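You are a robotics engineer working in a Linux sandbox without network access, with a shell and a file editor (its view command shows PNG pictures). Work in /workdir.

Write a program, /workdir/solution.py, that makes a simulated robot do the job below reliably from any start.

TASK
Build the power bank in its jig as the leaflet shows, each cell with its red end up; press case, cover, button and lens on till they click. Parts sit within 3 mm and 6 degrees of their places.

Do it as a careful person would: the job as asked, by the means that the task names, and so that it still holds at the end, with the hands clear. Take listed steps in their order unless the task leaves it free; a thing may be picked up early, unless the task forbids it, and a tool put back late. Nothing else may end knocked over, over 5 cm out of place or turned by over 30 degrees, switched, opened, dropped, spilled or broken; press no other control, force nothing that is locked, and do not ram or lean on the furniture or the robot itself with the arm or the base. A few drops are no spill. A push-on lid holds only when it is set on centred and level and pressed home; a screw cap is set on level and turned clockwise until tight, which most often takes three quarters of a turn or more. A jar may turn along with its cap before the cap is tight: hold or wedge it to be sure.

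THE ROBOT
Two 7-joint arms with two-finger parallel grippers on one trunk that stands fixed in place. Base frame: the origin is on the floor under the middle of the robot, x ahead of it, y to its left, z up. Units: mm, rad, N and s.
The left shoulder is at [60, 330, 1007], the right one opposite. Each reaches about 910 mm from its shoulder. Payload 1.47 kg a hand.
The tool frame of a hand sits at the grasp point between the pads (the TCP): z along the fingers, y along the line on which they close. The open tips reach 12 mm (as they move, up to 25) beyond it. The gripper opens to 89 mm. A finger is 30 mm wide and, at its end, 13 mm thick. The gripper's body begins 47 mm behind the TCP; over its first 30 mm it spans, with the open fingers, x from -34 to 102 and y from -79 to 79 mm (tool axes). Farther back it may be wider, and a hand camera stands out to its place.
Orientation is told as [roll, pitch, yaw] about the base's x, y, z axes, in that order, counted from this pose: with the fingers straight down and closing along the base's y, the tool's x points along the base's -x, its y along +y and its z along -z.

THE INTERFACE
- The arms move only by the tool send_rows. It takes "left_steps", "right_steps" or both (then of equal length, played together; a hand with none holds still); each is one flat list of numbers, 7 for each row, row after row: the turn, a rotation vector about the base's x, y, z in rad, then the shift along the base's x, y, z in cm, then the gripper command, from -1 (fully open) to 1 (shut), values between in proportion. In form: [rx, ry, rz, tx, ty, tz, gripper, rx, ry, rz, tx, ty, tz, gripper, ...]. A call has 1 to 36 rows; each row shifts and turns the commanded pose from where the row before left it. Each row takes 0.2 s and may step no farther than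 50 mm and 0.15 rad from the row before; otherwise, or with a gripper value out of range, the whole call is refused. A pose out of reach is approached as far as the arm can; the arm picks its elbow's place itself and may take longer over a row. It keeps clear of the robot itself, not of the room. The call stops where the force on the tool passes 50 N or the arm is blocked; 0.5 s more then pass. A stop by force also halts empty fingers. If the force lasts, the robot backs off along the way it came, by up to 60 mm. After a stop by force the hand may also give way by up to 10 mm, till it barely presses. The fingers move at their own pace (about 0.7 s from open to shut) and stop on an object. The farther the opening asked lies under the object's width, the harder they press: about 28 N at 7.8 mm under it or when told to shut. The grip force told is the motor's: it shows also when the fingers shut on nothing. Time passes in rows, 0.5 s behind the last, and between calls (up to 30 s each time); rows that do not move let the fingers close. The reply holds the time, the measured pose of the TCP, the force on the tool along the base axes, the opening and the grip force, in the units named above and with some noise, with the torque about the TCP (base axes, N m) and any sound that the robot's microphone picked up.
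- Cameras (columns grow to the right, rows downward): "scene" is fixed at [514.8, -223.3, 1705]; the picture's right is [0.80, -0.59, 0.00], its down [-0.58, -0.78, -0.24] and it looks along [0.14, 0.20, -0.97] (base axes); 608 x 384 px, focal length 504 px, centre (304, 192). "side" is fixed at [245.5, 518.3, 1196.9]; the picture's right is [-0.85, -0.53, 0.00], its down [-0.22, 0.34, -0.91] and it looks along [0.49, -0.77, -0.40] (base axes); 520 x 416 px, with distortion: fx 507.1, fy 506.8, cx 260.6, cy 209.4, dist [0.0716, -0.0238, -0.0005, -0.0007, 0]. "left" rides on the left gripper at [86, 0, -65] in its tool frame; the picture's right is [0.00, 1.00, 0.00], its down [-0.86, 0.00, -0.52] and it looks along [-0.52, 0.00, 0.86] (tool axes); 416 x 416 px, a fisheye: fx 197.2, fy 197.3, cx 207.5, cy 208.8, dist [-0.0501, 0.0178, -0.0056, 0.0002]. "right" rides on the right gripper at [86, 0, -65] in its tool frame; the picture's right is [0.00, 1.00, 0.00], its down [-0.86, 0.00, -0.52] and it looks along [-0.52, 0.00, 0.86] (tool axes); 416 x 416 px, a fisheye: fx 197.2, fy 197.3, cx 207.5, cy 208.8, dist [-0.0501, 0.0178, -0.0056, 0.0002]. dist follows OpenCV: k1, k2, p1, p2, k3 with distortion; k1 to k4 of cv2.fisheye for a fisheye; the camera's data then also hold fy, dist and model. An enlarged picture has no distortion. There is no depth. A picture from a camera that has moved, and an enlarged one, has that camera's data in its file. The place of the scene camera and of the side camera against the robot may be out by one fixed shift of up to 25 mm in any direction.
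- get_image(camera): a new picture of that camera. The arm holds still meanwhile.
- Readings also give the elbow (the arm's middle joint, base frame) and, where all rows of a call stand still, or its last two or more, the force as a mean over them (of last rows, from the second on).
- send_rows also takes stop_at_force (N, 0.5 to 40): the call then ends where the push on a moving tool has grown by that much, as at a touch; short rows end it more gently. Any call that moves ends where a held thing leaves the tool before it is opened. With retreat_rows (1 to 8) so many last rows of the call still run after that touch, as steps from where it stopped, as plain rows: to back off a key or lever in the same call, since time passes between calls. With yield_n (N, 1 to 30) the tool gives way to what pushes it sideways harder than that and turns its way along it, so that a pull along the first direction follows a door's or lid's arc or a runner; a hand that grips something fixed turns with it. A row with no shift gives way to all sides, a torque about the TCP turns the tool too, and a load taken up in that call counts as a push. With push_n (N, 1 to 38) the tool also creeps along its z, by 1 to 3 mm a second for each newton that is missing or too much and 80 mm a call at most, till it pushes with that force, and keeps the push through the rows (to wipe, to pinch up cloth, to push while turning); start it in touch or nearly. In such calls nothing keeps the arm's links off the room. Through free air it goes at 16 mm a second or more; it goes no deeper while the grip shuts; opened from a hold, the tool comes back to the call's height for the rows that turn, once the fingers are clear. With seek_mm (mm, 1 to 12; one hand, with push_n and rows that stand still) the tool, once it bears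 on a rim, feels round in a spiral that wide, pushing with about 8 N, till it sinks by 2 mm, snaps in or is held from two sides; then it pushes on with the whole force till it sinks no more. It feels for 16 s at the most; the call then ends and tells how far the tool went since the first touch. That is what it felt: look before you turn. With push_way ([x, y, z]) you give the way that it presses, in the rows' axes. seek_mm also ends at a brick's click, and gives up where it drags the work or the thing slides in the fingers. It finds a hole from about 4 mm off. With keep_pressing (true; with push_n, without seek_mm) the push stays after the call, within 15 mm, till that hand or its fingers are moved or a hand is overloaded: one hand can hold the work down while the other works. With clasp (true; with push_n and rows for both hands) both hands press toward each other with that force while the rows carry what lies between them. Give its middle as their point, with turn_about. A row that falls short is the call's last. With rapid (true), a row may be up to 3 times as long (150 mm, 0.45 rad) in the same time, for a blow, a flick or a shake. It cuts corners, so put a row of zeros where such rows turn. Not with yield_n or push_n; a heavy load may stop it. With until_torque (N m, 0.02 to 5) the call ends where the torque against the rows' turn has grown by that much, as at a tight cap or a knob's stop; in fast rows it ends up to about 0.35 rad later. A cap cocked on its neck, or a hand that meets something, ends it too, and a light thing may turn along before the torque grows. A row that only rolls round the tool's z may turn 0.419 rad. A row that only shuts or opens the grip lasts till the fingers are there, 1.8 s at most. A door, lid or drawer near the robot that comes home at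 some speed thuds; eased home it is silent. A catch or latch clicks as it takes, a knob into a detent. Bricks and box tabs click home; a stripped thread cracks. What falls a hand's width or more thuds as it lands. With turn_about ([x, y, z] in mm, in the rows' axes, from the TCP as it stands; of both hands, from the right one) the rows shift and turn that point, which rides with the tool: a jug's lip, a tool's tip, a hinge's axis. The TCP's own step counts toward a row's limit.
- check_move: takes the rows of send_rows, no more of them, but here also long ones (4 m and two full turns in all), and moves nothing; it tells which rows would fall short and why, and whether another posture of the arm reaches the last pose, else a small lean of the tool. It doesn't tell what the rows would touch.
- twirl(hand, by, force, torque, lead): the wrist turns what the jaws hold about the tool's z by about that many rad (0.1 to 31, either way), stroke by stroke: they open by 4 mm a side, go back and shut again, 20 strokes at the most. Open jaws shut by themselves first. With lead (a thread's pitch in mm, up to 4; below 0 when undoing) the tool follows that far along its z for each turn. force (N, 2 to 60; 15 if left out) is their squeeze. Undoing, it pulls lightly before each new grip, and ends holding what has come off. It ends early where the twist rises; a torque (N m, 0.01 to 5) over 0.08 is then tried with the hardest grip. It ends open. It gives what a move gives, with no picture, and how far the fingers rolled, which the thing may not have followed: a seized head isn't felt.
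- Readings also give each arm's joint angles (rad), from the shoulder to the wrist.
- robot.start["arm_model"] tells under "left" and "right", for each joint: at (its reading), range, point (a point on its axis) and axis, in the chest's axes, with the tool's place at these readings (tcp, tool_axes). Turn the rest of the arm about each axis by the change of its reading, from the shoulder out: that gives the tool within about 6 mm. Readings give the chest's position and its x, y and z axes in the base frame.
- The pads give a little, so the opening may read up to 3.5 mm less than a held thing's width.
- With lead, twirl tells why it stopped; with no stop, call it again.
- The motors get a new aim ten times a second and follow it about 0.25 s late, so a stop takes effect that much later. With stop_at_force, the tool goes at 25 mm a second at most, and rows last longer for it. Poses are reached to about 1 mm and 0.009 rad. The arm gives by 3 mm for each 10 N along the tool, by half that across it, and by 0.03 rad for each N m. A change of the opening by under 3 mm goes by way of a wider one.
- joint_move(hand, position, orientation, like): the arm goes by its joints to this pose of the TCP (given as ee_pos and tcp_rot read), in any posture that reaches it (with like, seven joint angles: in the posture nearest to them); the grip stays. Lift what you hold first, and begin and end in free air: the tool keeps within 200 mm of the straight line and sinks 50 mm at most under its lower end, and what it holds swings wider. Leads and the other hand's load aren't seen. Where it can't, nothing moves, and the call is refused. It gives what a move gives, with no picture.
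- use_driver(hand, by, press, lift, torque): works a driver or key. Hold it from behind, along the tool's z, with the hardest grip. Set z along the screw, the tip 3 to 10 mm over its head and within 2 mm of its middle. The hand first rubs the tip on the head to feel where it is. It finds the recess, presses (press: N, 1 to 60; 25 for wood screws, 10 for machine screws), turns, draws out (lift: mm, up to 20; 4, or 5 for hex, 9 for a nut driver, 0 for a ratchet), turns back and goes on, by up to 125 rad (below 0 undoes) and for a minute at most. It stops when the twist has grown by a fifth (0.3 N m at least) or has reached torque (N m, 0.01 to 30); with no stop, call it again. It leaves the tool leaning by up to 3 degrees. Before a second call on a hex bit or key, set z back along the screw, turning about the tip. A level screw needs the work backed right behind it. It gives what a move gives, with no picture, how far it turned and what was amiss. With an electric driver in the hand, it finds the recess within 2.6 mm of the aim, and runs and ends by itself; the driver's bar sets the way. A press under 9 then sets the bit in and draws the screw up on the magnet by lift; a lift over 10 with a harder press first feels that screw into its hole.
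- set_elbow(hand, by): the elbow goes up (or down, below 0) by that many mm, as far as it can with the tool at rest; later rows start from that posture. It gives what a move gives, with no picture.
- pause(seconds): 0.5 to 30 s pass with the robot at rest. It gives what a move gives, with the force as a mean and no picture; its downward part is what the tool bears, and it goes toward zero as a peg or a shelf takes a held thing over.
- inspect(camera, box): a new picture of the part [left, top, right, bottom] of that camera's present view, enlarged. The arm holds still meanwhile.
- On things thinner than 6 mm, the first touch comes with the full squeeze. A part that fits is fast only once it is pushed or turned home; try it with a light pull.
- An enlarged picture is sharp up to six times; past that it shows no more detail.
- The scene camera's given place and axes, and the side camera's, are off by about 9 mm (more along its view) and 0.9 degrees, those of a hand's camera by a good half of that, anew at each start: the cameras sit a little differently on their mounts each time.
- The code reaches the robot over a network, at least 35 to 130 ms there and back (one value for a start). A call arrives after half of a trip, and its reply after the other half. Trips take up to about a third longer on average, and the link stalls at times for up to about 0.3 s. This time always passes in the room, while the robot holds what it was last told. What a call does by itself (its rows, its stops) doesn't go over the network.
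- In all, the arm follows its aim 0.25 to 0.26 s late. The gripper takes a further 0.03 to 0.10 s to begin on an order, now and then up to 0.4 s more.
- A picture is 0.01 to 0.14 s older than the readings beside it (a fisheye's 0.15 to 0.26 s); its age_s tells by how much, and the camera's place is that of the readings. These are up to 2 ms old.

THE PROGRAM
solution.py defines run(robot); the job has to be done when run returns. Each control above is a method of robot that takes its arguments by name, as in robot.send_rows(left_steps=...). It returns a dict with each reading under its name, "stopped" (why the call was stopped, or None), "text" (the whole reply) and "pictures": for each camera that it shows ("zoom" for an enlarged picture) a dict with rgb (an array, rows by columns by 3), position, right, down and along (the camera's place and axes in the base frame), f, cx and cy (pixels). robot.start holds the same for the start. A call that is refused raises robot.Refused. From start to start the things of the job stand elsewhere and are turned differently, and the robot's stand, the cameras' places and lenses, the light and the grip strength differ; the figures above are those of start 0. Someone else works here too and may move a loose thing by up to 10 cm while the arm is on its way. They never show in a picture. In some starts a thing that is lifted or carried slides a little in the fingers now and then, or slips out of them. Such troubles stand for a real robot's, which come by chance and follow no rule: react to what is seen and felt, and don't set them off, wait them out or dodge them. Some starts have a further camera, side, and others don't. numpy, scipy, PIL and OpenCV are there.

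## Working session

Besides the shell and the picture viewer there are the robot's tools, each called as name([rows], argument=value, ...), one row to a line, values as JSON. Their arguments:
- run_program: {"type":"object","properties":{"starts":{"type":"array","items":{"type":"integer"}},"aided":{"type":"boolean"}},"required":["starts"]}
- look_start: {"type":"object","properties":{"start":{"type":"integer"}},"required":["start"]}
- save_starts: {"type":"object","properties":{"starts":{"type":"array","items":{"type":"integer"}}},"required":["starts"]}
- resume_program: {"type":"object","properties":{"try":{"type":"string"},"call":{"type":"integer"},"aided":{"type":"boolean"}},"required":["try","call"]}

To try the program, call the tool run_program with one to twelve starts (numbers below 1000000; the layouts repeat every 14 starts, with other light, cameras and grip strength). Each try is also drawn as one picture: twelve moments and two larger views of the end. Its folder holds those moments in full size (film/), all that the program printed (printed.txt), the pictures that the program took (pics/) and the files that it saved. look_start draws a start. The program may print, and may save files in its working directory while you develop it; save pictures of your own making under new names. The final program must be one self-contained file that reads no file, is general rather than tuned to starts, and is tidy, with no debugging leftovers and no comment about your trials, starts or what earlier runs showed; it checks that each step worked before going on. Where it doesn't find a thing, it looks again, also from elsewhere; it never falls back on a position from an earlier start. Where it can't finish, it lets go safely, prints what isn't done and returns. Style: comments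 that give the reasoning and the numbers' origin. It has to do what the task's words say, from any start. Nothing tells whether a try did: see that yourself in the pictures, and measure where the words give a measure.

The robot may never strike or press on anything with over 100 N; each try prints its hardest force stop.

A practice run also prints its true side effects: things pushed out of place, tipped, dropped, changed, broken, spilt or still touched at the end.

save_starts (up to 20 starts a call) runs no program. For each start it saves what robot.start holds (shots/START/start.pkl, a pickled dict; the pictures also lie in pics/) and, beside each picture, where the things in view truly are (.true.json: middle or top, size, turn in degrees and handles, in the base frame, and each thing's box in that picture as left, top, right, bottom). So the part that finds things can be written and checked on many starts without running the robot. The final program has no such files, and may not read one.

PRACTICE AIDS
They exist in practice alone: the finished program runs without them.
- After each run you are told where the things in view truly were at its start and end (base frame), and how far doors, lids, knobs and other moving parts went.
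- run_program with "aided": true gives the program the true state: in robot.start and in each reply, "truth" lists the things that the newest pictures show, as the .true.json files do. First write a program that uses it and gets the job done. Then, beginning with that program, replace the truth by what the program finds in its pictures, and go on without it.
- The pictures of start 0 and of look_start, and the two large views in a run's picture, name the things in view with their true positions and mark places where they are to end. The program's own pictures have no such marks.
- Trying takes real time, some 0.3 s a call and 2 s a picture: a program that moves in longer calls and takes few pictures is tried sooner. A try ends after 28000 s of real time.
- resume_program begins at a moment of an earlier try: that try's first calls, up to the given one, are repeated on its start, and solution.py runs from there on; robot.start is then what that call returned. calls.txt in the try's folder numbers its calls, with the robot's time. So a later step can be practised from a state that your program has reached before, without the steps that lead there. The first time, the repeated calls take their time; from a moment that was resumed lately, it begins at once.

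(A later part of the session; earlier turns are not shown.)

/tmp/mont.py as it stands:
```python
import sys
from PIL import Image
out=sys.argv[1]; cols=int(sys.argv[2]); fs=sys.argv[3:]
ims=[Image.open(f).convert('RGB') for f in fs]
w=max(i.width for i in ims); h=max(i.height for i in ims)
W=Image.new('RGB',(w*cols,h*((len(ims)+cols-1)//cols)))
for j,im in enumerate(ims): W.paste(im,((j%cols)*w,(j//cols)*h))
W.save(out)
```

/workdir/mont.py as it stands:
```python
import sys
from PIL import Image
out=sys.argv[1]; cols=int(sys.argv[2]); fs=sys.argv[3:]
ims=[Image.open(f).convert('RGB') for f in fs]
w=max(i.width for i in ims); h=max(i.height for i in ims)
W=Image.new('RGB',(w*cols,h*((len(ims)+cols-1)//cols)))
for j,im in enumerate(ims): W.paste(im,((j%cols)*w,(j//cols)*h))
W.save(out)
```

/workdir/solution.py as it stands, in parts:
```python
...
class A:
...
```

View /workdir/start0/pics/000_scene.png

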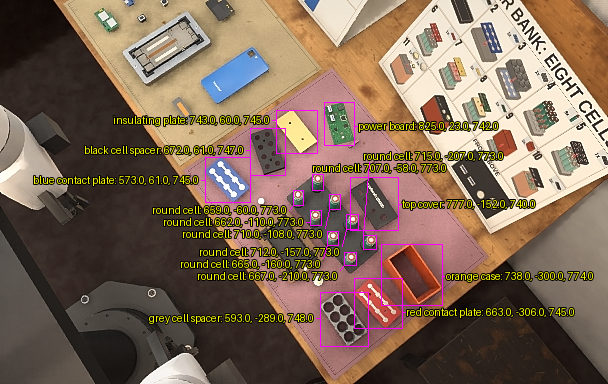

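```bash
cd /workdir; cat shots/0/pics/000_scene.true.json | python3 -c "
import json,sys
d=json.load(sys.stdin)
print(type(d))
for t in (d if isinstance(d,list) else d.get('things',d)): print(t)
" | cut -c1-330; ls runs/005_start0 runs/008_start0 runs/006_start0 | head -120
```

```text
<class 'dict'>
{'name': 'blue contact plate', 'centre': [573.0, 61.0, 745.0], 'size': [88.0, 45.0, 2.0], 'yaw': -84.0, 'tilt': 0, 'foot_top_z': [744.0, 746.0], 'box': [205, 157, 250, 202]}
{'name': 'grey cell spacer', 'centre': [593.0, -289.0, 748.0], 'size': [88.0, 46.0, 22.0], 'yaw': -92.0, 'tilt': 0, 'foot_top_z': [737.0, 759.0], 'box': [320, 292, 368, 346]}
{'name': 'round cell', 'centre': [707.0, -58.0, 773.0], 'size': [18.0, 18.0, 65.0], 'yaw': -87.0, 'tilt': 0, 'foot_top_z': [741.0, 806.0], 'box': [312, 174, 323, 190]}
{'name': 'round cell', 'centre': [710.0, -108.0, 773.0], 'size': [18.0, 18.0, 65.0], 'yaw': -87.0, 'tilt': 0, 'foot_top_z': [741.0, 806.0], 'box': [329, 194, 340, 209]}
{'name': 'round cell', 'centre': [712.0, -157.0, 773.0], 'size': [18.0, 18.0, 65.0], 'yaw': -87.0, 'tilt': 0, 'foot_top_z': [741.0, 806.0], 'box': [346, 214, 358, 229]}
{'name': 'round cell', 'centre': [715.0, -207.0, 773.0], 'size': [18.0, 18.0, 65.0], 'yaw': -87.0, 'tilt': 0, 'foot_top_z': [741.0, 806.0], 'box': [363, 235, 376, 249]}
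{'name': 'round cell', 'centre': [659.0, -60.0, 773.0], 'size': [18.0, 18.0, 65.0], 'yaw': -87.0, 'tilt': 0, 'foot_top_z': [741.0, 806.0], 'box': [293, 190, 303, 205]}
{'name': 'round cell', 'centre': [662.0, -110.0, 773.0], 'size': [18.0, 18.0, 65.0], 'yaw': -87.0, 'tilt': 0, 'foot_top_z': [741.0, 806.0], 'box': [310, 210, 321, 225]}
{'name': 'round cell', 'centre': [665.0, -160.0, 773.0], 'size': [18.0, 18.0, 65.0], 'yaw': -87.0, 'tilt': 0, 'foot_top_z': [741.0, 806.0], 'box': [327, 231, 338, 245]}
{'name': 'round cell', 'centre': [667.0, -210.0, 773.0], 'size': [18.0, 18.0, 65.0], 'yaw': -87.0, 'tilt': 0, 'foot_top_z': [741.0, 806.0], 'box': [344, 252, 356, 265]}
{'name': 'black cell spacer', 'centre': [672.0, 61.0, 747.0], 'size': [88.0, 46.0, 20.0], 'yaw': -107.0, 'tilt': 0, 'foot_top_z': [737.0, 757.0], 'box': [250, 128, 285, 175]}
{'name': 'red contact plate', 'centre': [663.0, -306.0, 745.0], 'size': [86.0, 43.0, 2.0], 'yaw': -85.0, 'tilt': 0, 'foot_top_z': [744.0, 746.0], 'box': [354, 278, 402, 328]}
{'name': 'insulating plate', 'centre': [743.0, 60.0, 745.0], 'size': [86.0, 43.0, 2.0], 'yaw': -90.0, 'tilt': 0, 'foot_top_z': [744.0, 746.0], 'box': [276, 110, 317, 153]}
{'name': 'power board', 'centre': [825.0, 23.0, 742.0], 'size': [86.0, 43.0, 9.0], 'yaw': -112.0, 'tilt': 0, 'foot_top_z': [737.0, 746.0], 'box': [324, 102, 354, 145]}
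{'name': 'orange case', 'centre': [738.0, -300.0, 774.0], 'size': [96.0, 53.0, 74.0], 'yaw': -94.0, 'tilt': 0, 'foot_top_z': [737.0, 811.0], 'box': [381, 244, 442, 305]}
{'name': 'top cover', 'centre': [777.0, -152.0, 740.0], 'size': [96.0, 53.0, 6.0], 'yaw': -95.0, 'tilt': 0, 'foot_top_z': [737.0, 743.0], 'box': [350, 177, 398, 230]}
runs/005_start0:
black0.png
black1.png
black2.png
blue0.png
blue1.png
blue2.png
board0.png
board1.png
calls.txt
case0.png
case1.png
case2.png
cover0.png
cover1.png
film
film.png
grey0.png
grey1.png
grey2.png
lc0.png
lc1.png
lc2.png
lc3.png
lc4.png
lc5.png
log.pkl
pics
printed.txt
rc0.png
rc1.png
rc10.png
rc11.png
rc2.png
rc3.png
rc4.png
rc5.png
rc6.png
rc7.png
rc8.png
rc9.png
red0.png
red1.png
red2.png
rj0.png
rj1.png
rj2.png
rj3.png
rj4.png
rja0.png
rja1.png
rja2.png
rja3.png
rja4.png
solution.py
yellow0.png
yellow1.png
yellow2.png

runs/006_start0:
alc0.png
alc1.png
alc2.png
alc3.png
alc4.png
alc5.png
alc6.png
alc7.png
alc8.png
arc0.png
arc1.png
arc10.png
arc11.png
arc2.png
arc3.png
arc4.png
arc5.png
arc6.png
arc7.png
arc8.png
arc9.png
blc0.png
blc1.png
blc2.png
blc3.png
blc4.png
blc5.png
blc6.png
blc7.png
blc8.png
brc0.png
brc1.png
brc10.png
brc11.png
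brc2.png
brc3.png
brc4.png
brc5.png
brc6.png
brc7.png
brc8.png
brc9.png
calls.txt
film
film.png
log.pkl
pics
printed.txt
small0.png
small1.png
small2.png
small3.png
small4.png
small5.png
small6.png
small7.png
small8.png
small9.png
solution.py
```

```bash
cd /workdir/runs/005_start0; python3 /workdir/mont.py /tmp/a.png 4 blue0.png grey0.png black0.png red0.png yellow0.png board0.png case0.png cover0.png rj0.png rja0.png rja2.png rc0.png; cd ../008_start0; ls; python3 /workdir/mont.py /tmp/b.png 4 $(ls *.png | grep -v film | head -12)
```

```text
blue_a.png
blue_b.png
blue_h.png
blue_s.png
button0.png
button1.png
button2.png
button3.png
button4.png
button_l.png
button_low.png
calls.txt
corner0.png
film
film.png
g0.png
g1.png
g2.png
lens0.png
lens1.png
lens2.png
lens3.png
lens4.png
lens_low.png
log.pkl
pics
printed.txt
rj0.png
rj1.png
rj2.png
rj3.png
rj4.png
solution.py
```

View /tmp/a.png

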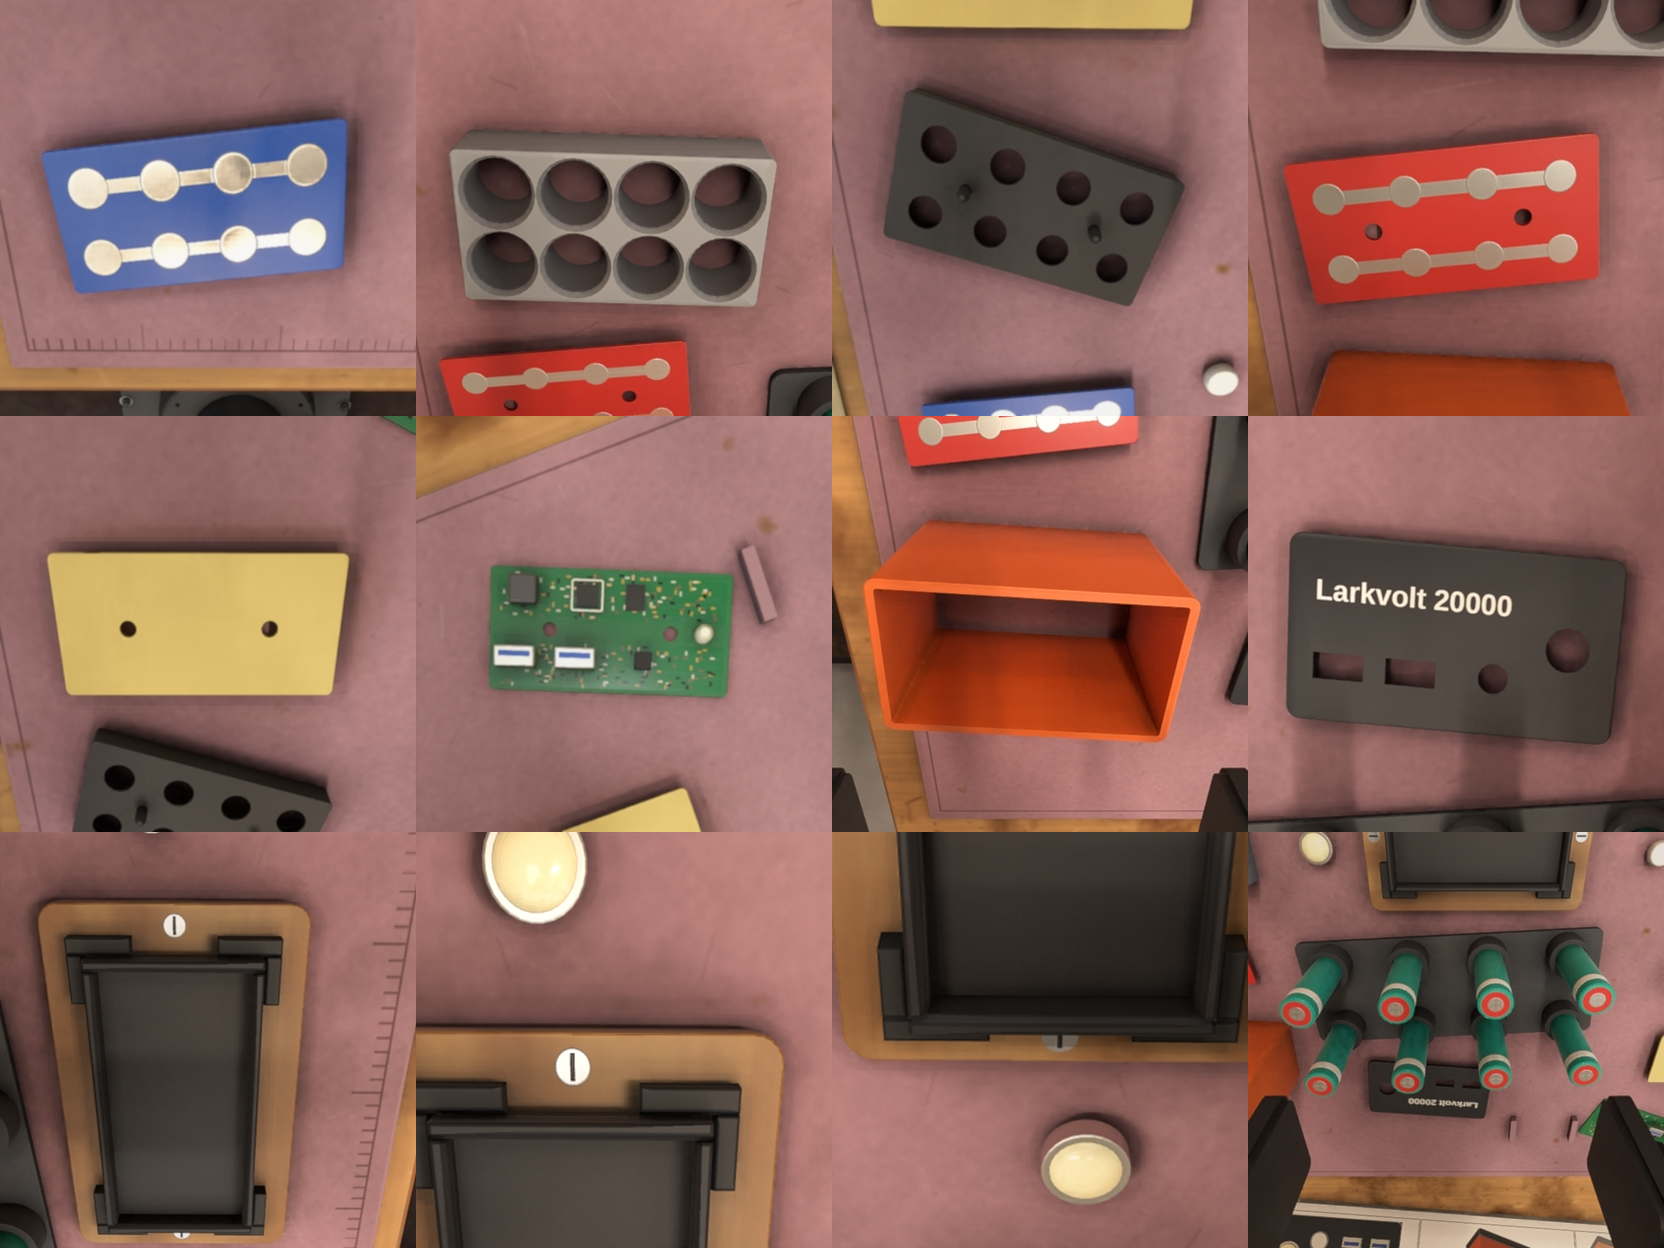

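View /tmp/b.png

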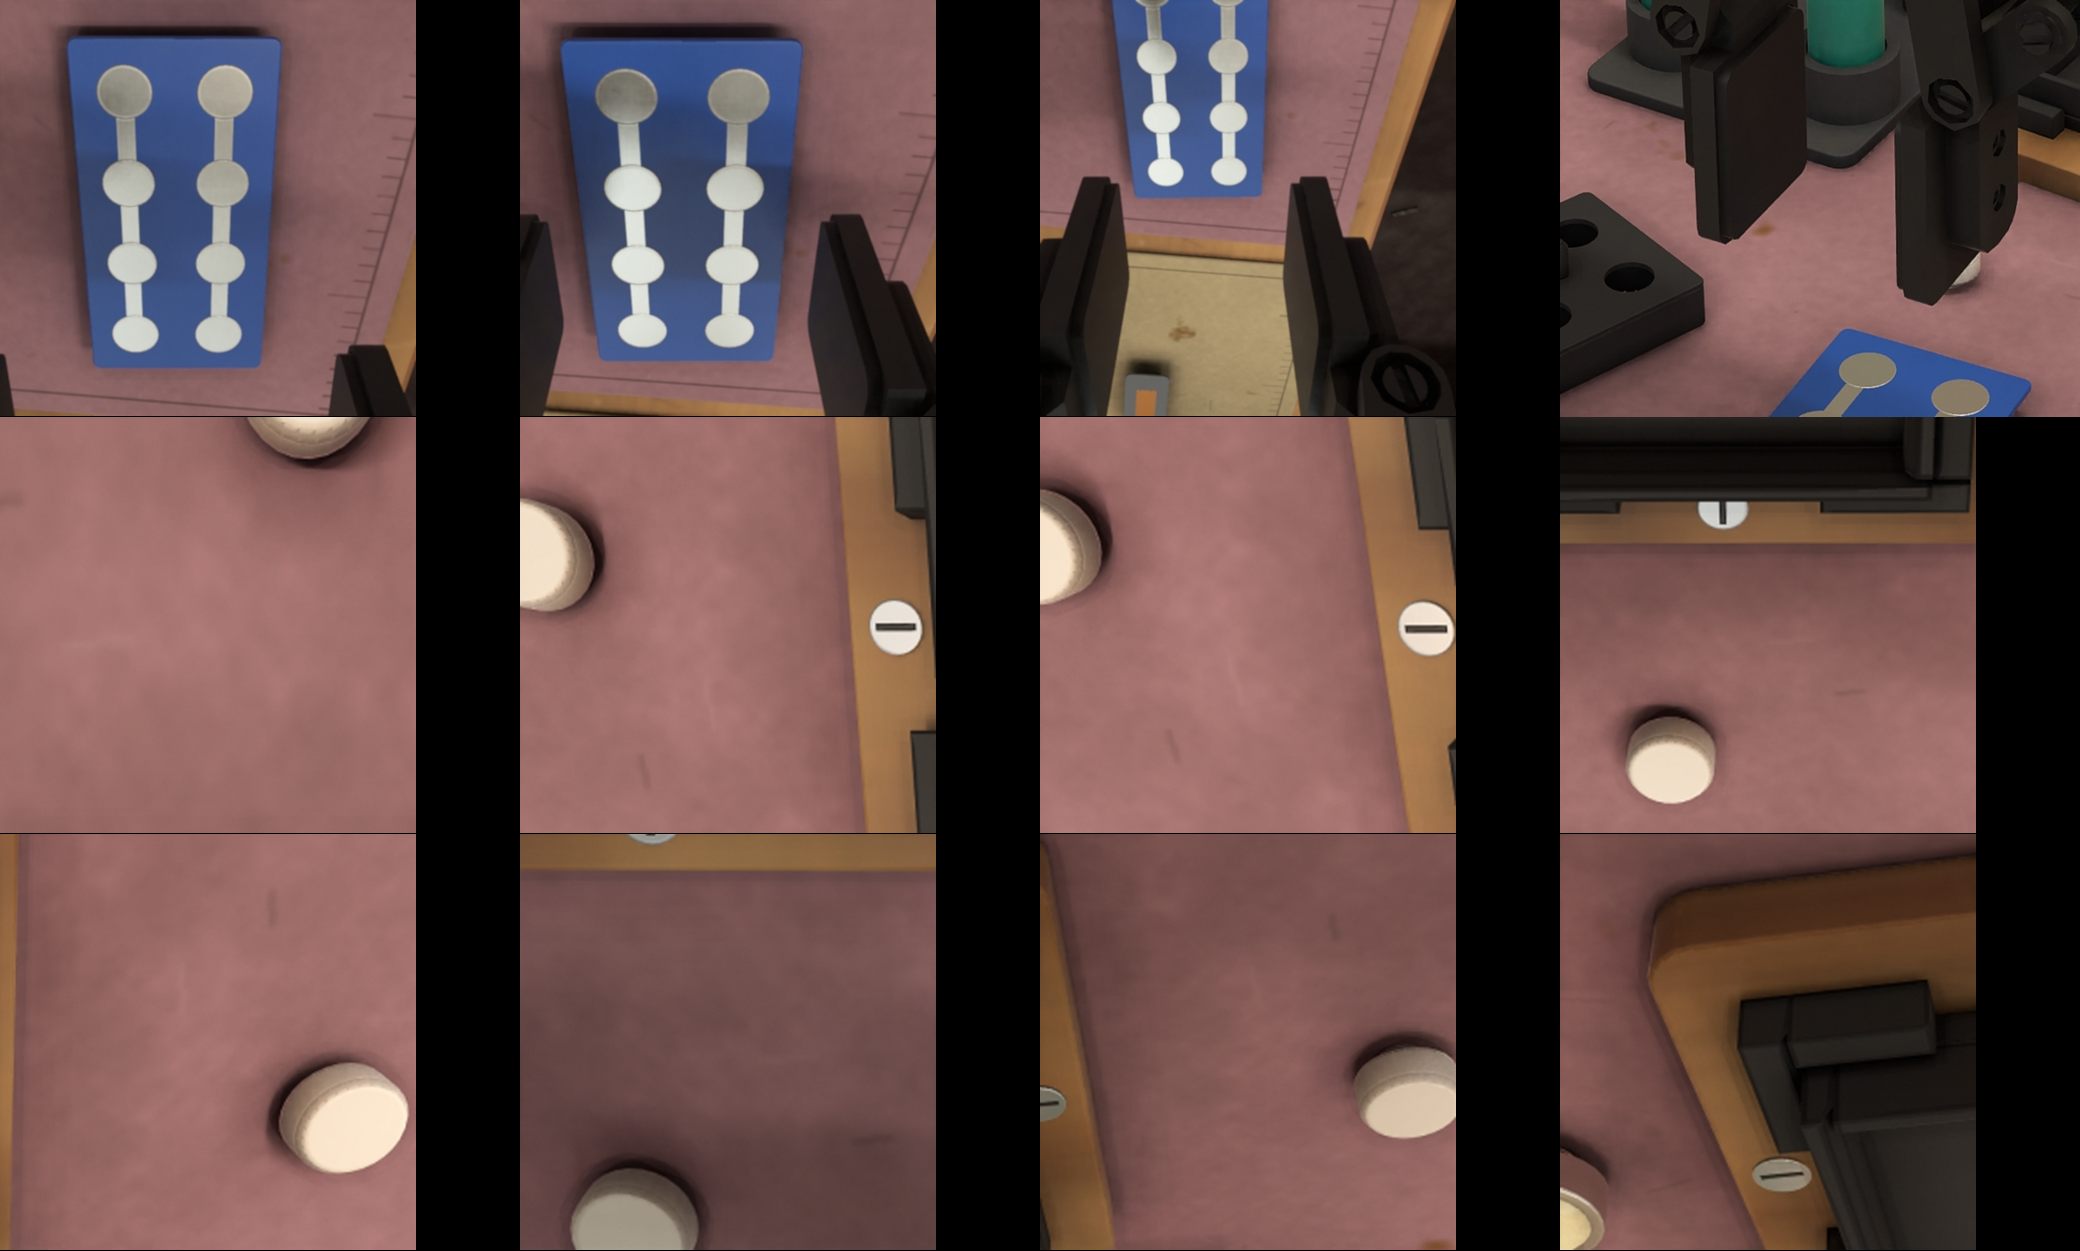

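```bash
mkdir -p /workdir/src; cd /workdir/src
cat > 00_head.py <<'EOF'
"""Builds the eight-cell power bank in its jig.

Lengths are in mm and angles in degrees unless a name says otherwise. A pose is a 4x4 matrix.
A part's frame sits in the middle of its top face, x along its length, z up.
"""
import itertools

import cv2
import numpy as np
from scipy import fft, ndimage
from scipy.optimize import least_squares
from scipy.spatial.transform import Rotation


# ------------------------------------------------------------------------------------ geometry

def pose(position=(0, 0, 0), axes=np.eye(3)):
    T = np.eye(4)
    T[:3, :3], T[:3, 3] = axes, position
    return T


def shift(x=0.0, y=0.0, z=0.0):
    return pose((x, y, z))


def turn(axis, degrees):
    return pose(axes=Rotation.from_euler(axis, degrees, degrees=True).as_matrix())


def nudge(six):
    """The pose for three shifts and a rotation vector (rad)."""
    return pose(six[:3], Rotation.from_rotvec(six[3:]).as_matrix())


def six_of(T):
    return np.r_[T[:3, 3], Rotation.from_matrix(T[:3, :3]).as_rotvec()]


def inverse(T):
    return pose(-T[:3, :3].T @ T[:3, 3], T[:3, :3].T)


def carry(T, points):
    return np.asarray(points) @ T[:3, :3].T + T[:3, 3]


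def yaw_of(T):
    return np.degrees(np.arctan2(T[1, 0] - T[0, 1], T[0, 0] + T[1, 1]))


def tilt_of(T):
    return np.degrees(np.arccos(min(1.0, abs(T[2, 2]))))


def level(x, y, z, yaw=0.0):
    return shift(x, y, z) @ turn('z', yaw)


def wrap(degrees, period=360.0):
    return (degrees + period / 2) % period - period / 2


def norm(v, axis=-1):
    return np.linalg.norm(v, axis=axis)


def unit(v):
    return v / np.maximum(np.linalg.norm(v, axis=-1, keepdims=True), 1e-9)


def gap(A, B):
    return norm(A[:3, 3] - B[:3, 3])


def corners(low, high):
    return np.array(list(itertools.product(*zip(low, high))), float)

EOF
cat > 10_parts.py <<'EOF'

# --------------------------------------------------------------------------------------- parts
# Sizes and colours are those of the product's parts, measured in enlarged hand-camera pictures.

MAT, METAL, DARK = (178, 125, 125), (225, 220, 205), (62, 60, 55)
PITCH = 21.5
CELL_PLACES = [(x * PITCH, y * PITCH) for y in (0.5, -0.5) for x in (-1.5, -0.5, 0.5, 1.5)]


class Patch:
    """A rounded rectangle on a part's top face: a mark of that colour, or a hole if it has none.

    z is the height of its edge over the face. Only a sharp patch serves for exact measuring.
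    """

    def __init__(self, at, size, corner=None, colour=None, z=0.0, sharp=True):
        self.at, self.half = np.array(at, float), np.ones(2) * size / 2
        self.corner = min(self.half) if corner is None else corner
        self.colour, self.z, self.sharp = colour, z, sharp

    def distance(self, xy):
        q = abs(xy - self.at) - self.half + self.corner
        return norm(np.maximum(q, 0)) + np.minimum(q.max(-1), 0) - self.corner

    def rim(self):
        """Points on the edge, 1.5 mm apart, and the outward normals there."""
        core = self.half - self.corner
        arc = max(1, round(self.corner * np.pi / 2 / 1.2))
        points, normals = [], []
        for quarter in range(4):
            for angle in (quarter + (np.arange(arc) + 0.5) / arc) * np.pi / 2:
                normals.append(np.array([np.cos(angle), np.sin(angle)]))
                points.append(np.sign(normals[-1]) * core + self.corner * normals[-1])
            out = np.array([(1, 0), (0, 1), (-1, 0), (0, -1)][quarter], float)
            reach = core @ abs(out[::-1])
            for along in np.linspace(-reach, reach, int(reach / 0.75) + 2)[1:-1]:
                normals.append(out)
                points.append(out * self.half + along * out[::-1])
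        return np.c_[self.at + points, np.full(len(points), self.z)], np.c_[normals, np.zeros(len(points))]


class Shape:
    """A part as the cameras see it: a block with marks and holes, the same after `period` degrees."""

    def __init__(self, name, size, corner, colour, patches=(), period=180, wall=None, bevel=0.0, covered=()):
        self.name, self.size, self.colour, self.period = name, np.array(size, float), colour, period
        self.height, self.patches, self.bevel = size[2], list(patches), bevel
        self.wall = 0.75 * np.array(colour) if wall is None else wall
        self.outline = Patch((0, 0), size[:2], corner, z=-bevel)
        points, normals, outer = [], [], []
        for patch in [self.outline] + [p for p in self.patches if p.sharp]:
            rim, out = patch.rim()
            free = np.ones(len(rim), bool)
            for other in self.patches + list(covered):
                if other is not patch:
                    free &= other.distance(rim[:, :2]) > 0.8
            points.append(rim[free])
            normals.append(out[free] * (1 if patch is self.outline else -1))  # away from the face
            outer += [patch is self.outline] * free.sum()
        self.points, self.normals, self.outer = np.vstack(points), np.vstack(normals), np.array(outer)
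        self.face = self.points - 1.2 * self.normals

    def paint(self, xy, slope):
        """The colours met by rays that cross the top plane at xy and run on by `slope` a mm of depth,
        and how far each ray passes outside the part."""
        outside = np.min([self.outline.distance(xy + slope * depth)
                          for depth in np.linspace(0, self.height, 2 + int(self.height / 8))], axis=0)
        on_face = self.outline.distance(xy) < 0
        rgb = np.where(on_face[..., None], self.colour, np.where(outside[..., None] < 0, self.wall, MAT))
        for patch in self.patches:
            inside = patch.distance(xy) < 0
            if patch.colour is None:
                rgb[inside] = 0.7 * np.array(self.wall)
                rgb[inside & (patch.distance(xy + slope * self.height) < 0)] = 0.5 * np.array(MAT)
            else:
                rgb[inside] = patch.colour
        return rgb, outside


def contacts(diameter):
    strips = [Patch((0, y * PITCH), (3 * PITCH, 4), 0, METAL, sharp=False) for y in (-0.5, 0.5)]
    return strips + [Patch(at, diameter, colour=METAL, z=0.3) for at in CELL_PLACES]


PIN_HOLES = [Patch((x, 0), 5) for x in (-PITCH, PITCH)]
PORTS, BUTTON_PLACE, LENS_PLACE = [(-33, -10), (-12, -10)], (12, -10), (33, 0)

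BLUE = Shape('blue contact plate', (87.5, 44.5, 2), 2, (65, 95, 175), contacts(12))
GREY = Shape('grey cell spacer', (88, 45.5, 22), 2, (160, 155, 145), [Patch(at, 19, z=-1) for at in CELL_PLACES])
BLACK = Shape('black cell spacer', (88, 45.5, 12), 2, DARK, [Patch(at, 10.5) for at in CELL_PLACES])
RED = Shape('red contact plate', (86, 43, 2), 2, (215, 58, 48), contacts(9) + PIN_HOLES)
YELLOW = Shape('insulating plate', (86, 43, 2), 2, (222, 192, 100), PIN_HOLES)
BOARD = Shape('power board', (86, 43, 1.6), 2, (50, 115, 60), period=360, patches=PIN_HOLES + [
    *(Patch(at, (14, 7), 0, (200, 200, 210), sharp=False) for at in PORTS),
    Patch(LENS_PLACE, 6, colour=METAL, sharp=False),
    *(Patch(at, size, 0, DARK, sharp=False)
      for at, size in (((-31, 12), 10), ((-9, 11), 10), ((9, 11), (7, 9)), (BUTTON_PLACE, 6)))])
CASE = Shape('orange case', (96, 53, 74), 4, (225, 95, 35), [Patch((0, 0), (91.2, 48.2), 2)], wall=(200, 72, 22))
COVER = Shape('top cover', (96, 53, 6), 4, DARK, period=360, patches=[
    *(Patch(at, (14.4, 7.4), 0) for at in PORTS), Patch(BUTTON_PLACE, 8.6), Patch(LENS_PLACE, 12.6),
    Patch((-12, 11), (56, 6), 0, (125, 122, 112), sharp=False)])
CELL = Shape('cell', (14.24, 14.24, 0), 7.12, (225, 70, 55), [Patch((0, 0), 7.6, colour=METAL)], period=1)
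BUTTON = Shape('button', (12, 12, 8), 6, (240, 228, 210), period=1)
LENS = Shape('lens', (17, 17, 8), 8.5, METAL, [Patch((0, 0), 12.9, colour=(240, 220, 160))], period=1)
JIG = Shape('jig', (123, 80, 8.2), 6, (185, 135, 80), [Patch((0, 0), (104, 60), 2, DARK, sharp=False)])
TRAY = Shape('tray', (96, 53, 11.4), 4, DARK)

EOF
cat > 20_vision.py <<'EOF'

# -------------------------------------------------------------------------------------- vision

def tones(rgb):
    """Two colour ratios and the brightness, as logarithms: a shadow changes only the last.
    The 15 counts keep the grain of black pixels out of the ratios."""
    log = np.log(np.asarray(rgb, np.float32) + 15)
    return np.stack([log[..., 0] - log[..., 1], log[..., 2] - log[..., 1], log.mean(-1)], -1)


def likeness(tone, wanted, spread, light):
    """1 for the wanted tone, falling off with `spread` in colour and `light` in brightness.
    Strong colours pale in a shadow, so they get more room."""
    spread = spread * (1 + 1.2 * norm(wanted[:2]))
    off = (tone - wanted) / (spread, spread, light)
    return np.exp(-0.5 * (off ** 2).sum(-1))


class View:
    """An undistorted picture, its camera's pose, and the gripper that may hide a part of it."""

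    def __init__(self, picture, tool=None, opening=0.0):
        u, _, vt = np.linalg.svd(np.c_[picture['right'], picture['down'], picture['along']])
        self.told = self.camera = pose(picture['position'], u @ vt)
        self.rgb = picture['rgb'].astype(np.float32)
        self.f, self.centre = picture['f'], np.array([picture['cx'], picture['cy']])
        self.tool, self.opening, self.gains = tool, opening, np.ones(3, np.float32)

    def project(self, points):
        local = carry(inverse(self.camera), points)
        return local[..., :2] / np.maximum(local[..., 2:], 1.0) * self.f + self.centre

    def on_plane(self, pixels, z):
        rays = np.c_[(np.reshape(pixels, (-1, 2)) - self.centre) / self.f, np.ones(np.size(pixels) // 2)]
        rays = rays @ self.camera[:3, :3].T
        return self.camera[:3, 3] + rays * (z - self.camera[2, 3]) / rays[:, 2:]

    def colours(self, pixels):
        """The colours at a 2-D array of pixels."""
        return self.gains * cv2.remap(self.rgb, pixels.astype(np.float32), None, cv2.INTER_LINEAR,
                                      borderMode=cv2.BORDER_REPLICATE)

    def sees(self, points):
        pixels = self.project(points)
        seen = ((pixels > 3) & (pixels < np.array(self.rgb.shape[1::-1]) - 4)).all(-1)
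        if self.tool is not None:
            eye = carry(inverse(self.tool), self.camera[:3, 3])
            rays = carry(inverse(self.tool), points) - eye + 1e-9
            for low, high in finger_boxes(self.opening):
                a, b = (low - 1.0 - eye) / rays, (high + 1.0 - eye) / rays
                seen &= np.minimum(a, b).max(-1) > np.minimum(np.maximum(a, b).min(-1), 1.0)
        return seen


def grid(half_x, half_y, step):
    nx, ny = int(half_x / step), int(half_y / step)
    return step * np.stack(np.meshgrid(np.arange(-nx, nx + 1), np.arange(-ny, ny + 1), indexing='ij'), -1)


def match(view, shape, centre, reach, step, yaws=None):
    """Compares the picture with the part as it would look on the mat, its top within `reach` of
    `centre`. Gives the places tried and, for each, the best score (1 at most) and its yaw."""
    margin = 4.0
    slope = (centre - view.camera[:3, 3])[:2] / (view.camera[2, 3] - centre[2])
    half = norm(shape.size[:2]) / 2 + margin + shape.height * abs(slope)
    stamp = grid(*half, step)
    pad = np.array(stamp.shape[:2]) // 2
    area = grid(*((int(reach / step) + pad + 0.5) * step), step) + centre[:2]
    points = np.dstack([area, np.full(area.shape[:2], centre[2])])
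    weights = np.array([1, 1, 0.6], np.float32)  # brightness counts less, as shadows change it
    blur = 0.5 * step * view.f / norm(centre - view.camera[:3, 3])
    sharp, view.rgb = view.rgb, cv2.GaussianBlur(view.rgb, (0, 0), max(blur, 0.3))
    seen = view.sees(points)[..., None].astype(np.float32)
    picture = tones(view.colours(view.project(points))) * weights * seen
    view.rgb = sharp
    size = [fft.next_fast_len(n, True) for n in area.shape[:2]]
    inner = np.array(area.shape[:2]) - 2 * pad

    def spectrum(a):
        return fft.rfft2(a.astype(np.float32), size, axes=(0, 1))

    def correlate(product):
        return fft.irfft2(product, size, axes=(0, 1))[:inner[0], :inner[1]]

    seen_f, picture_f, power_f = spectrum(seen), spectrum(picture), spectrum((picture ** 2).sum(-1, keepdims=True))
    best, best_yaw = np.full(inner, -1.0), np.zeros(inner)
    for yaw in np.arange(0, shape.period, 6) if yaws is None else yaws:
        axes = turn('z', yaw)[:2, :2]
        rgb, outside = shape.paint(stamp @ axes, slope @ axes)
        mask = (outside < margin)[..., None].astype(np.float32)
        model = tones(ndimage.gaussian_filter(rgb, (0.7, 0.7, 0))) * weights
        model = (model - (model * mask).sum((0, 1)) / mask.sum()) * mask
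        mask_f, model_f = spectrum(mask).conj(), spectrum(model).conj()
        count = np.maximum(correlate(seen_f * mask_f)[..., 0], 1)
        picture_sum, model_sum = correlate(picture_f * mask_f), correlate(seen_f * model_f)
        both = correlate((picture_f * model_f).sum(-1)) - (picture_sum * model_sum).sum(-1) / count
        spread = correlate(power_f * mask_f)[..., 0] - (picture_sum ** 2).sum(-1) / count
        # Unlike a plain correlation, this also asks for the right amount of contrast, and what is
        # out of sight earns nothing.
        score = 2 * both / (np.maximum(spread, 0) + (model ** 2).sum())
        best_yaw[score > best] = yaw
        best = np.maximum(best, score)
    return points[pad[0]:pad[0] + inner[0], pad[1]:pad[1] + inner[1]], best, best_yaw


def search(view, shape, centre, reach, step=1.5, yaws=None, count=1):
    """The best `count` (score, pose) for the part. A tall part's looks change with its place in the
    picture, so a wide area is taken in tiles, over which its foot shifts by 8 mm at most."""
    centre = np.array(centre, float)
    tiles = int(np.ceil(reach * (shape.height + 1) / (view.camera[2, 3] - centre[2]) / 8))
    found = []
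    for offset in itertools.product(reach * ((2 * np.arange(tiles) + 1) / tiles - 1), repeat=2):
        points, score, yaw = match(view, shape, centre + (*offset, 0), reach / tiles + step, step, yaws)
        peaks = np.argwhere(score == ndimage.maximum_filter(score, int(10 / step) | 1))
        found += [(score[i, j], level(*points[i, j], yaw[i, j])) for i, j in peaks if score[i, j] > 0.1]
    kept = []
    for score, T in sorted(found, key=lambda item: -item[0]):
        if len(kept) < count and all(gap(T, other) > 12 for _, other in kept):
            kept.append((score, T))
    return kept


def find_edges(view, shape, T, span):
    """Looks across the part's edges, `span` mm either way, for where its colour ends. Gives the
    model points, the pixels found, the edges' normals in the picture (mm a pixel) and weights."""
    points, normals = shape.points.copy(), shape.normals
    eye = carry(inverse(T), view.camera[:3, 3])
    # Where a wall faces the camera, the part's colour ends at the wall's foot.
    walled = shape.outer & (((eye - points) * normals).sum(1) > 0)
    points[walled, 2] = -shape.height
    seen = view.sees(carry(T, points + normals)) & view.sees(carry(T, points - normals))
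    if seen.sum() < 8:
        return None
    points, normals, walled = points[seen], normals[seen], walled[seen]
    pixels = view.project(carry(T, points))
    along = unit(view.project(carry(T, points + 0.1 * np.cross(normals, (0, 0, 1)))) - pixels)
    across = along[:, ::-1] * (1, -1)
    across *= np.sign(((view.project(carry(T, points + 0.1 * normals)) - pixels) * across).sum(1))[:, None]
    scale = norm(eye - points) / view.f

    # The face's colour in this light, from those of its pixels that may be the part's.
    face = tones(view.colours(view.project(carry(T, shape.face[seen]))[None])[0])
    own = tones(shape.colour)
    fitting = likeness(face, own, 0.16, 0.9) > 0.3
    if fitting.mean() > 0.15:
        own = np.median(face[fitting], axis=0)

    side = 6  # half pixels on either side of an edge; the pictures blur by about one pixel
    steps = int(span / scale.mean() * 2) + 2 * side
    offsets = np.arange(-steps, steps + 1) / 2
    lines = pixels[:, None] + offsets[:, None] * across[:, None]
    rgb = sum(view.colours(lines + k * along[:, None]) for k in (-1, 0, 1)) / 3
    tone = tones(ndimage.uniform_filter1d(rgb, side - 1, axis=1))
    before, after = np.roll(tone, side // 2 + 1, 1), np.roll(tone, -side // 2 - 1, 1)
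    # A wall is darker than the face, so there only the colour can tell where the part ends.
    light = np.where(walled, 0.12, 0.6)[:, None]
    contrast = np.hypot(norm((after - before)[..., :2]), light * (after - before)[..., 2])
    response = contrast * np.where(walled[:, None], likeness(before, own, 0.12, 1.5), likeness(before, own, 0.12, 0.5))
    response *= np.exp(-0.5 * (offsets * scale[:, None] / (1.5 * span)) ** 2)
    peak = response[:, 2 * side:-2 * side].argmax(1) + 2 * side
    rows = np.arange(len(points))
    strength = response[rows, peak]
    for _ in range(2):  # the edge is where the colour is halfway between its two sides
        window = rgb[rows[:, None], peak[:, None] + np.arange(-side, side + 1)]
        first, step = window[:, :2].mean(1), window[:, -2:].mean(1) - window[:, :2].mean(1)
        share = ((window - first[:, None]) * step[:, None]).sum(-1) / ((step ** 2).sum(-1)[:, None] + 1e-6)
        exact = peak + side + 0.5 - np.clip(share, 0, 1).sum(1)
        peak = np.clip(np.round(exact).astype(int), side, 2 * steps - side)
    weight = np.clip((strength - 0.05) / 0.12, 0, 1) * np.where(walled, 0.6, 1)
    return points, pixels + (exact - steps)[:, None] / 2 * across, across * scale[:, None], weight


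def fit(views, shape, guess, leeway, span=4.0, start=None):
    """Lays the part's edges on those in the pictures. `leeway` tells how far the pose may be from the
    guess: x, y, z (mm) and about x, y, z (degrees), in the part's frame.
    Gives the pose and the share of the edges in sight that were found where it puts them."""
    leeway = np.r_[leeway[:3], np.radians(leeway[3:])]
    six = np.zeros(6) if start is None else six_of(inverse(guess) @ start)
    quality = 0.0
    for width in (span, span, span / 2, max(span / 4, 1.0), 1.0):
        edges = [(view, find_edges(view, shape, guess @ nudge(six), width)) for view in views]
        edges = [(view, *found) for view, found in edges if found]
        if not edges:
            return guess, 0.0
        weight = np.concatenate([edge[4] for edge in edges])

        def misses(six):
            T = guess @ nudge(six)
            return np.concatenate([((view.project(carry(T, points)) - pixels) * across).sum(1)
                                   for view, points, pixels, across, _ in edges])

        for _ in range(4):
            miss = misses(six)
            slopes = np.stack([(misses(six + 1e-4 * row) - miss) / 1e-4 for row in np.eye(6)], 1)
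            # Neighbouring points err alike: a picture counts as 30 readings good to 0.15 mm.
            trust = weight / (1 + (miss / (0.35 * width)) ** 2) ** 2 * 30 * len(edges) / len(miss) / 0.15 ** 2
            six -= np.linalg.solve(slopes.T @ (slopes * trust[:, None]) + np.diag(leeway ** -2.0),
                                   slopes.T @ (trust * miss) + six / leeway ** 2)
        quality = np.mean((weight > 0.25) & (abs(misses(six)) < 0.5))
        quality *= min(1.0, len(weight) / (0.35 * len(shape.points)))
    return guess @ nudge(six), quality

EOF
cat > 25_gripper.py <<'EOF'

# ------------------------------------------------------------------------------------- gripper

WIDE_OPEN = 88.9


def tip_reach(opening):
    """How far the tips reach beyond the TCP: the fingers swing on 55 mm links (12 mm open, 25 at most)."""
    return np.sqrt(55.0 ** 2 - (opening / 2 - 9) ** 2) - 29.9


def finger_boxes(opening):
    """The fingers as (low, high) corners in the tool's frame: thin tip, thick shank, link."""
    tip, inner = tip_reach(opening), opening / 2
    boxes = []
    for half_width, thick, top, bottom in ((16, 6.3, tip - 8, tip), (16, 13, tip - 45, tip - 8), (12, 31, -50, tip - 42)):
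        boxes.append((np.array([-half_width, inner, top]), np.array([half_width, inner + thick, bottom])))
        boxes.append((np.array([-half_width, -inner - thick, top]), np.array([half_width, -inner, bottom])))
    return boxes

EOF
cd /workdir
cat > build.sh <<'EOF'
#!/bin/bash
# build.sh [devfile]: lib.py = library; solution.py = library (+ dev harness + devfile)
cd /workdir
cat src/*.py > lib.py
if [ -n "$1" ]; then cat lib.py harness.py "$1" > solution.py; else cp lib.py solution.py; fi
python3 -c "import ast;ast.parse(open('solution.py').read())"
EOF
chmod +x build.sh; cat src/*.py > lib.py
cat > vt.py <<'EOF'
from lib import *
import pickle, time, json, sys
from PIL import Image, ImageDraw
np.set_printoptions(precision=2,suppress=True,linewidth=170)
def overlay(view,shape,T,span=1.0,k=2,gamma=0.7):
    im=Image.fromarray((255*(np.clip(view.rgb*view.gains,0,255)/255)**gamma).astype(np.uint8)); im=im.resize((im.width*k,im.height*k),Image.BICUBIC); d=ImageDraw.Draw(im)
    e=find_edges(view,shape,T,span)
    if e:
        P,px,ac,w=e; m=view.project(carry(T,P)); miss=((m-px)*ac).sum(1)
        for a,b,ww,mm in zip((m+.5)*k-.5,(px+.5)*k-.5,w,miss):
            c=(0,255,0) if ww>0.25 and abs(mm)<0.25 else (255,255,0) if ww>0.25 and abs(mm)<0.5 else (255,0,255) if ww>0.25 else (0,200,255)
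            d.ellipse([a[0]-1,a[1]-1,a[0]+1,a[1]+1],fill=c)
            if ww>0.25: d.line([*a,*b],fill=c)
    return im
def sheet(ims,cols,out='/tmp/a.png',size=None):
    if size: ims=[i.resize((size,int(size*i.height/i.width)),Image.LANCZOS) for i in ims]
    w=max(i.width for i in ims); h=max(i.height for i in ims); W=Image.new('RGB',(w*cols,h*((len(ims)+cols-1)//cols)))
    for j,i in enumerate(ims): W.paste(i,((j%cols)*w,(j//cols)*h))
    W.save(out)
def show(T):
    e=Rotation.from_matrix(T[:3,:3]).as_euler('xyz',degrees=True); return '%.2f %.2f %.2f | r%.1f p%.1f y%.2f'%(*T[:3,3],*e)
EOF
cat > t1.py <<'EOF'
from vt import *
L={l['name']:l for l in pickle.load(open('runs/005_start0/log.pkl','rb'))}
cal=pickle.load(open('cal_s0.pkl','rb')); cal={'right':cal['brc'],'left':cal['blc']}
def V(n):
    l=L[n]; v=View(l['pic'],pose(*l['pose']),l['last'][l['cam']+'_opening']); v.camera=v.told@nudge(cal[l['cam']]); return v
ims=[]
for n,sh,c in [('blue',BLUE,(573,61,746)),('grey',GREY,(593,-289,759.3)),('black',BLACK,(672,61,749.3)),('red',RED,(663,-306,746)),('yellow',YELLOW,(743,60,746)),('board',BOARD,(825,23,739)),('case',CASE,(738,-300,811.3)),('cover',COVER,(777,-152,743.3))]:
    for i in range(3):
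        if n+str(i) not in L: continue
        v=V(n+str(i)); t=time.time()
        r=search(v,sh,np.array(c)+[5,-7,0],25,count=2); t1=time.time()-t
        T,q=fit([v],sh,r[0][1],(5,5,5,10,10,10))
        print(n,i,'%.2f/%.2f'%(r[0][0],r[1][0] if len(r)>1 else 0),show(r[0][1]),'->',show(T),'q %.2f'%q,'t %.2f %.2f'%(t1,time.time()-t-t1))
        if i==0: ims.append(overlay(v,sh,T))
sheet(ims[:4],2); sheet(ims[4:],2,'/tmp/b.png')
EOF
python3 t1.py
```

```text
blue 0 0.88/0.58 572.00 60.00 746.00 | r0.0 p0.0 y96.00 -> 572.08 59.99 744.74 | r-0.6 p0.0 y96.00 q 1.00 t 0.51 0.14
blue 1 0.92/0.61 572.00 60.00 746.00 | r0.0 p0.0 y96.00 -> 572.30 60.20 743.91 | r-0.2 p-0.0 y96.24 q 1.00 t 0.50 0.13
blue 2 0.96/0.62 572.00 60.00 746.00 | r0.0 p0.0 y96.00 -> 572.51 59.98 744.87 | r-0.1 p0.2 y96.14 q 0.85 t 0.50 0.13
grey 0 0.77/0.62 592.00 -290.00 759.30 | r0.0 p0.0 y90.00 -> 593.14 -289.78 757.91 | r-1.0 p0.2 y88.28 q 0.93 t 0.81 0.17
grey 1 0.73/0.63 593.50 -288.50 759.30 | r0.0 p0.0 y90.00 -> 593.12 -289.29 757.60 | r-0.1 p0.4 y88.40 q 0.91 t 0.75 0.20
grey 2 0.73/0.56 593.50 -288.50 759.30 | r0.0 p0.0 y90.00 -> 593.70 -289.09 757.70 | r1.0 p-0.1 y88.30 q 0.73 t 0.79 0.17
black 0 0.74/0.39 672.50 60.00 749.30 | r0.0 p0.0 y72.00 -> 671.21 60.13 747.86 | r-0.6 p0.1 y72.59 q 0.92 t 0.69 0.12
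black 1 0.68/0.41 672.50 60.00 749.30 | r0.0 p0.0 y72.00 -> 671.24 60.06 746.92 | r-0.1 p-0.5 y72.62 q 0.92 t 0.73 0.13
black 2 0.86/0.25 672.50 60.00 749.30 | r0.0 p0.0 y72.00 -> 671.02 60.27 747.88 | r0.2 p0.1 y72.71 q 0.83 t 0.75 0.13
red 0 0.90/0.62 663.50 -307.00 746.00 | r0.0 p0.0 y96.00 -> 663.33 -306.47 744.61 | r-0.0 p0.3 y95.30 q 0.84 t 0.54 0.11
red 1 0.89/0.63 663.50 -307.00 746.00 | r0.0 p0.0 y96.00 -> 663.18 -306.77 744.27 | r-0.1 p0.4 y95.50 q 1.00 t 0.54 0.11
red 2 0.75/0.52 663.50 -307.00 746.00 | r0.0 p0.0 y96.00 -> 662.65 -306.43 744.46 | r-0.8 p0.2 y95.51 q 1.00 t 0.55 0.11
yellow 0 0.84/0.23 742.00 59.00 746.00 | r0.0 p0.0 y90.00 -> 742.04 59.23 744.86 | r-1.1 p0.1 y89.74 q 1.00 t 0.33 0.08
yellow 1 0.84/0.26 742.00 59.00 746.00 | r0.0 p0.0 y90.00 -> 742.79 59.86 744.57 | r0.2 p0.0 y89.95 q 1.00 t 0.33 0.08
yellow 2 0.87/0.27 742.00 59.00 746.00 | r0.0 p0.0 y90.00 -> 743.42 59.42 744.62 | r1.4 p0.1 y89.92 q 1.00 t 0.33 0.08
board 0 0.83/0.45 824.00 22.00 739.00 | r0.0 p0.0 y-114.00 -> 824.48 21.90 736.87 | r-0.0 p-0.4 y-112.28 q 1.00 t 0.88 0.08
board 1 0.73/0.39 824.00 22.00 739.00 | r0.0 p0.0 y-114.00 -> 823.93 22.09 737.00 | r0.0 p-0.2 y-112.37 q 1.00 t 0.88 0.09
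case 0 0.44/0.40 717.33 -284.33 811.30 | r0.0 p0.0 y6.00 -> 711.66 -280.29 816.54 | r-0.4 p-1.2 y-4.05 q 0.43 t 9.96 0.12
case 1 0.40/0.35 740.00 -301.00 811.30 | r0.0 p0.0 y90.00 -> 738.81 -301.47 809.61 | r0.2 p-0.3 y86.42 q 0.82 t 10.34 0.11
case 2 0.41/0.39 764.50 -287.00 811.30 | r0.0 p0.0 y168.00 -> 763.62 -282.78 815.51 | r-2.5 p2.6 y174.92 q 0.45 t 3.65 0.12
cover 0 0.73/0.41 777.50 -154.50 743.30 | r0.0 p0.0 y-96.00 -> 777.83 -153.05 743.33 | r-0.0 p-2.1 y-95.03 q 0.90 t 1.15 0.11
cover 1 0.82/0.53 777.50 -154.50 743.30 | r0.0 p0.0 y-96.00 -> 777.58 -153.22 741.88 | r0.4 p-0.3 y-95.35 q 0.94 t 1.20 0.12
```

```bash
cd /workdir; python3 - <<'EOF'
import re
s=open('src/20_vision.py').read()
s=s.replace("""    slope = (centre - view.camera[:3, 3])[:2] / (view.camera[2, 3] - centre[2])
    half = norm(shape.size[:2]) / 2 + margin + shape.height * abs(slope)
    stamp = grid(*half, step)
""","""    aside, above = (centre - view.camera[:3, 3])[:2], view.camera[2, 3] - centre[2]
    radius = norm(shape.size[:2]) / 2
    stamp = grid(*(np.maximum(radius, (radius * above + abs(aside) * shape.height) / (above + shape.height)) + margin), step)
    slope = (stamp + aside) / above
""")
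s=s.replace("def search(view, shape, centre, reach, step=1.5, yaws=None, count=1):","def search(view, shape, centre, reach, yaws=None, count=1):")
s=s.replace("""    tiles = int(np.ceil(reach * (shape.height + 1) / (view.camera[2, 3] - centre[2]) / 8))
""","""    step = 1.0 if shape.period == 1 else 2.5 if shape is CASE else 1.5
    tiles = int(np.ceil(reach * (shape.height + 1) / (view.camera[2, 3] - centre[2] + shape.height) / 8))
""")
open('src/20_vision.py','w').write(s)
EOF
./build.sh; python3 t1.py | grep -E "case|grey|cover"
```

```text
grey 0 0.81/0.65 592.00 -290.00 759.30 | r0.0 p0.0 y90.00 -> 593.14 -289.78 757.91 | r-1.0 p0.2 y88.28 q 0.93 t 0.72 0.19
grey 1 0.79/0.65 593.50 -288.50 759.30 | r0.0 p0.0 y90.00 -> 593.12 -289.29 757.60 | r-0.1 p0.4 y88.40 q 0.91 t 0.73 0.18
grey 2 0.74/0.58 593.50 -288.50 759.30 | r0.0 p0.0 y90.00 -> 593.70 -289.09 757.70 | r1.0 p-0.1 y88.30 q 0.73 t 0.68 0.17
case 0 0.76/0.45 738.00 -302.00 811.30 | r0.0 p0.0 y90.00 -> 739.73 -300.62 808.21 | r0.5 p0.0 y86.31 q 0.99 t 1.14 0.12
case 1 0.75/0.00 738.00 -299.50 811.30 | r0.0 p0.0 y84.00 -> 738.81 -301.46 809.61 | r0.2 p-0.3 y86.42 q 0.81 t 1.22 0.14
case 2 0.69/0.48 740.50 -299.50 811.30 | r0.0 p0.0 y84.00 -> 737.70 -299.95 808.83 | r-0.2 p0.2 y86.44 q 0.89 t 1.07 0.13
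cover 0 0.73/0.41 777.50 -154.50 743.30 | r0.0 p0.0 y-96.00 -> 777.83 -153.05 743.33 | r-0.0 p-2.1 y-95.03 q 0.90 t 1.08 0.11
cover 1 0.82/0.51 777.50 -153.00 743.30 | r0.0 p0.0 y-96.00 -> 777.58 -153.22 741.88 | r0.4 p-0.3 y-95.35 q 0.93 t 1.14 0.11
```

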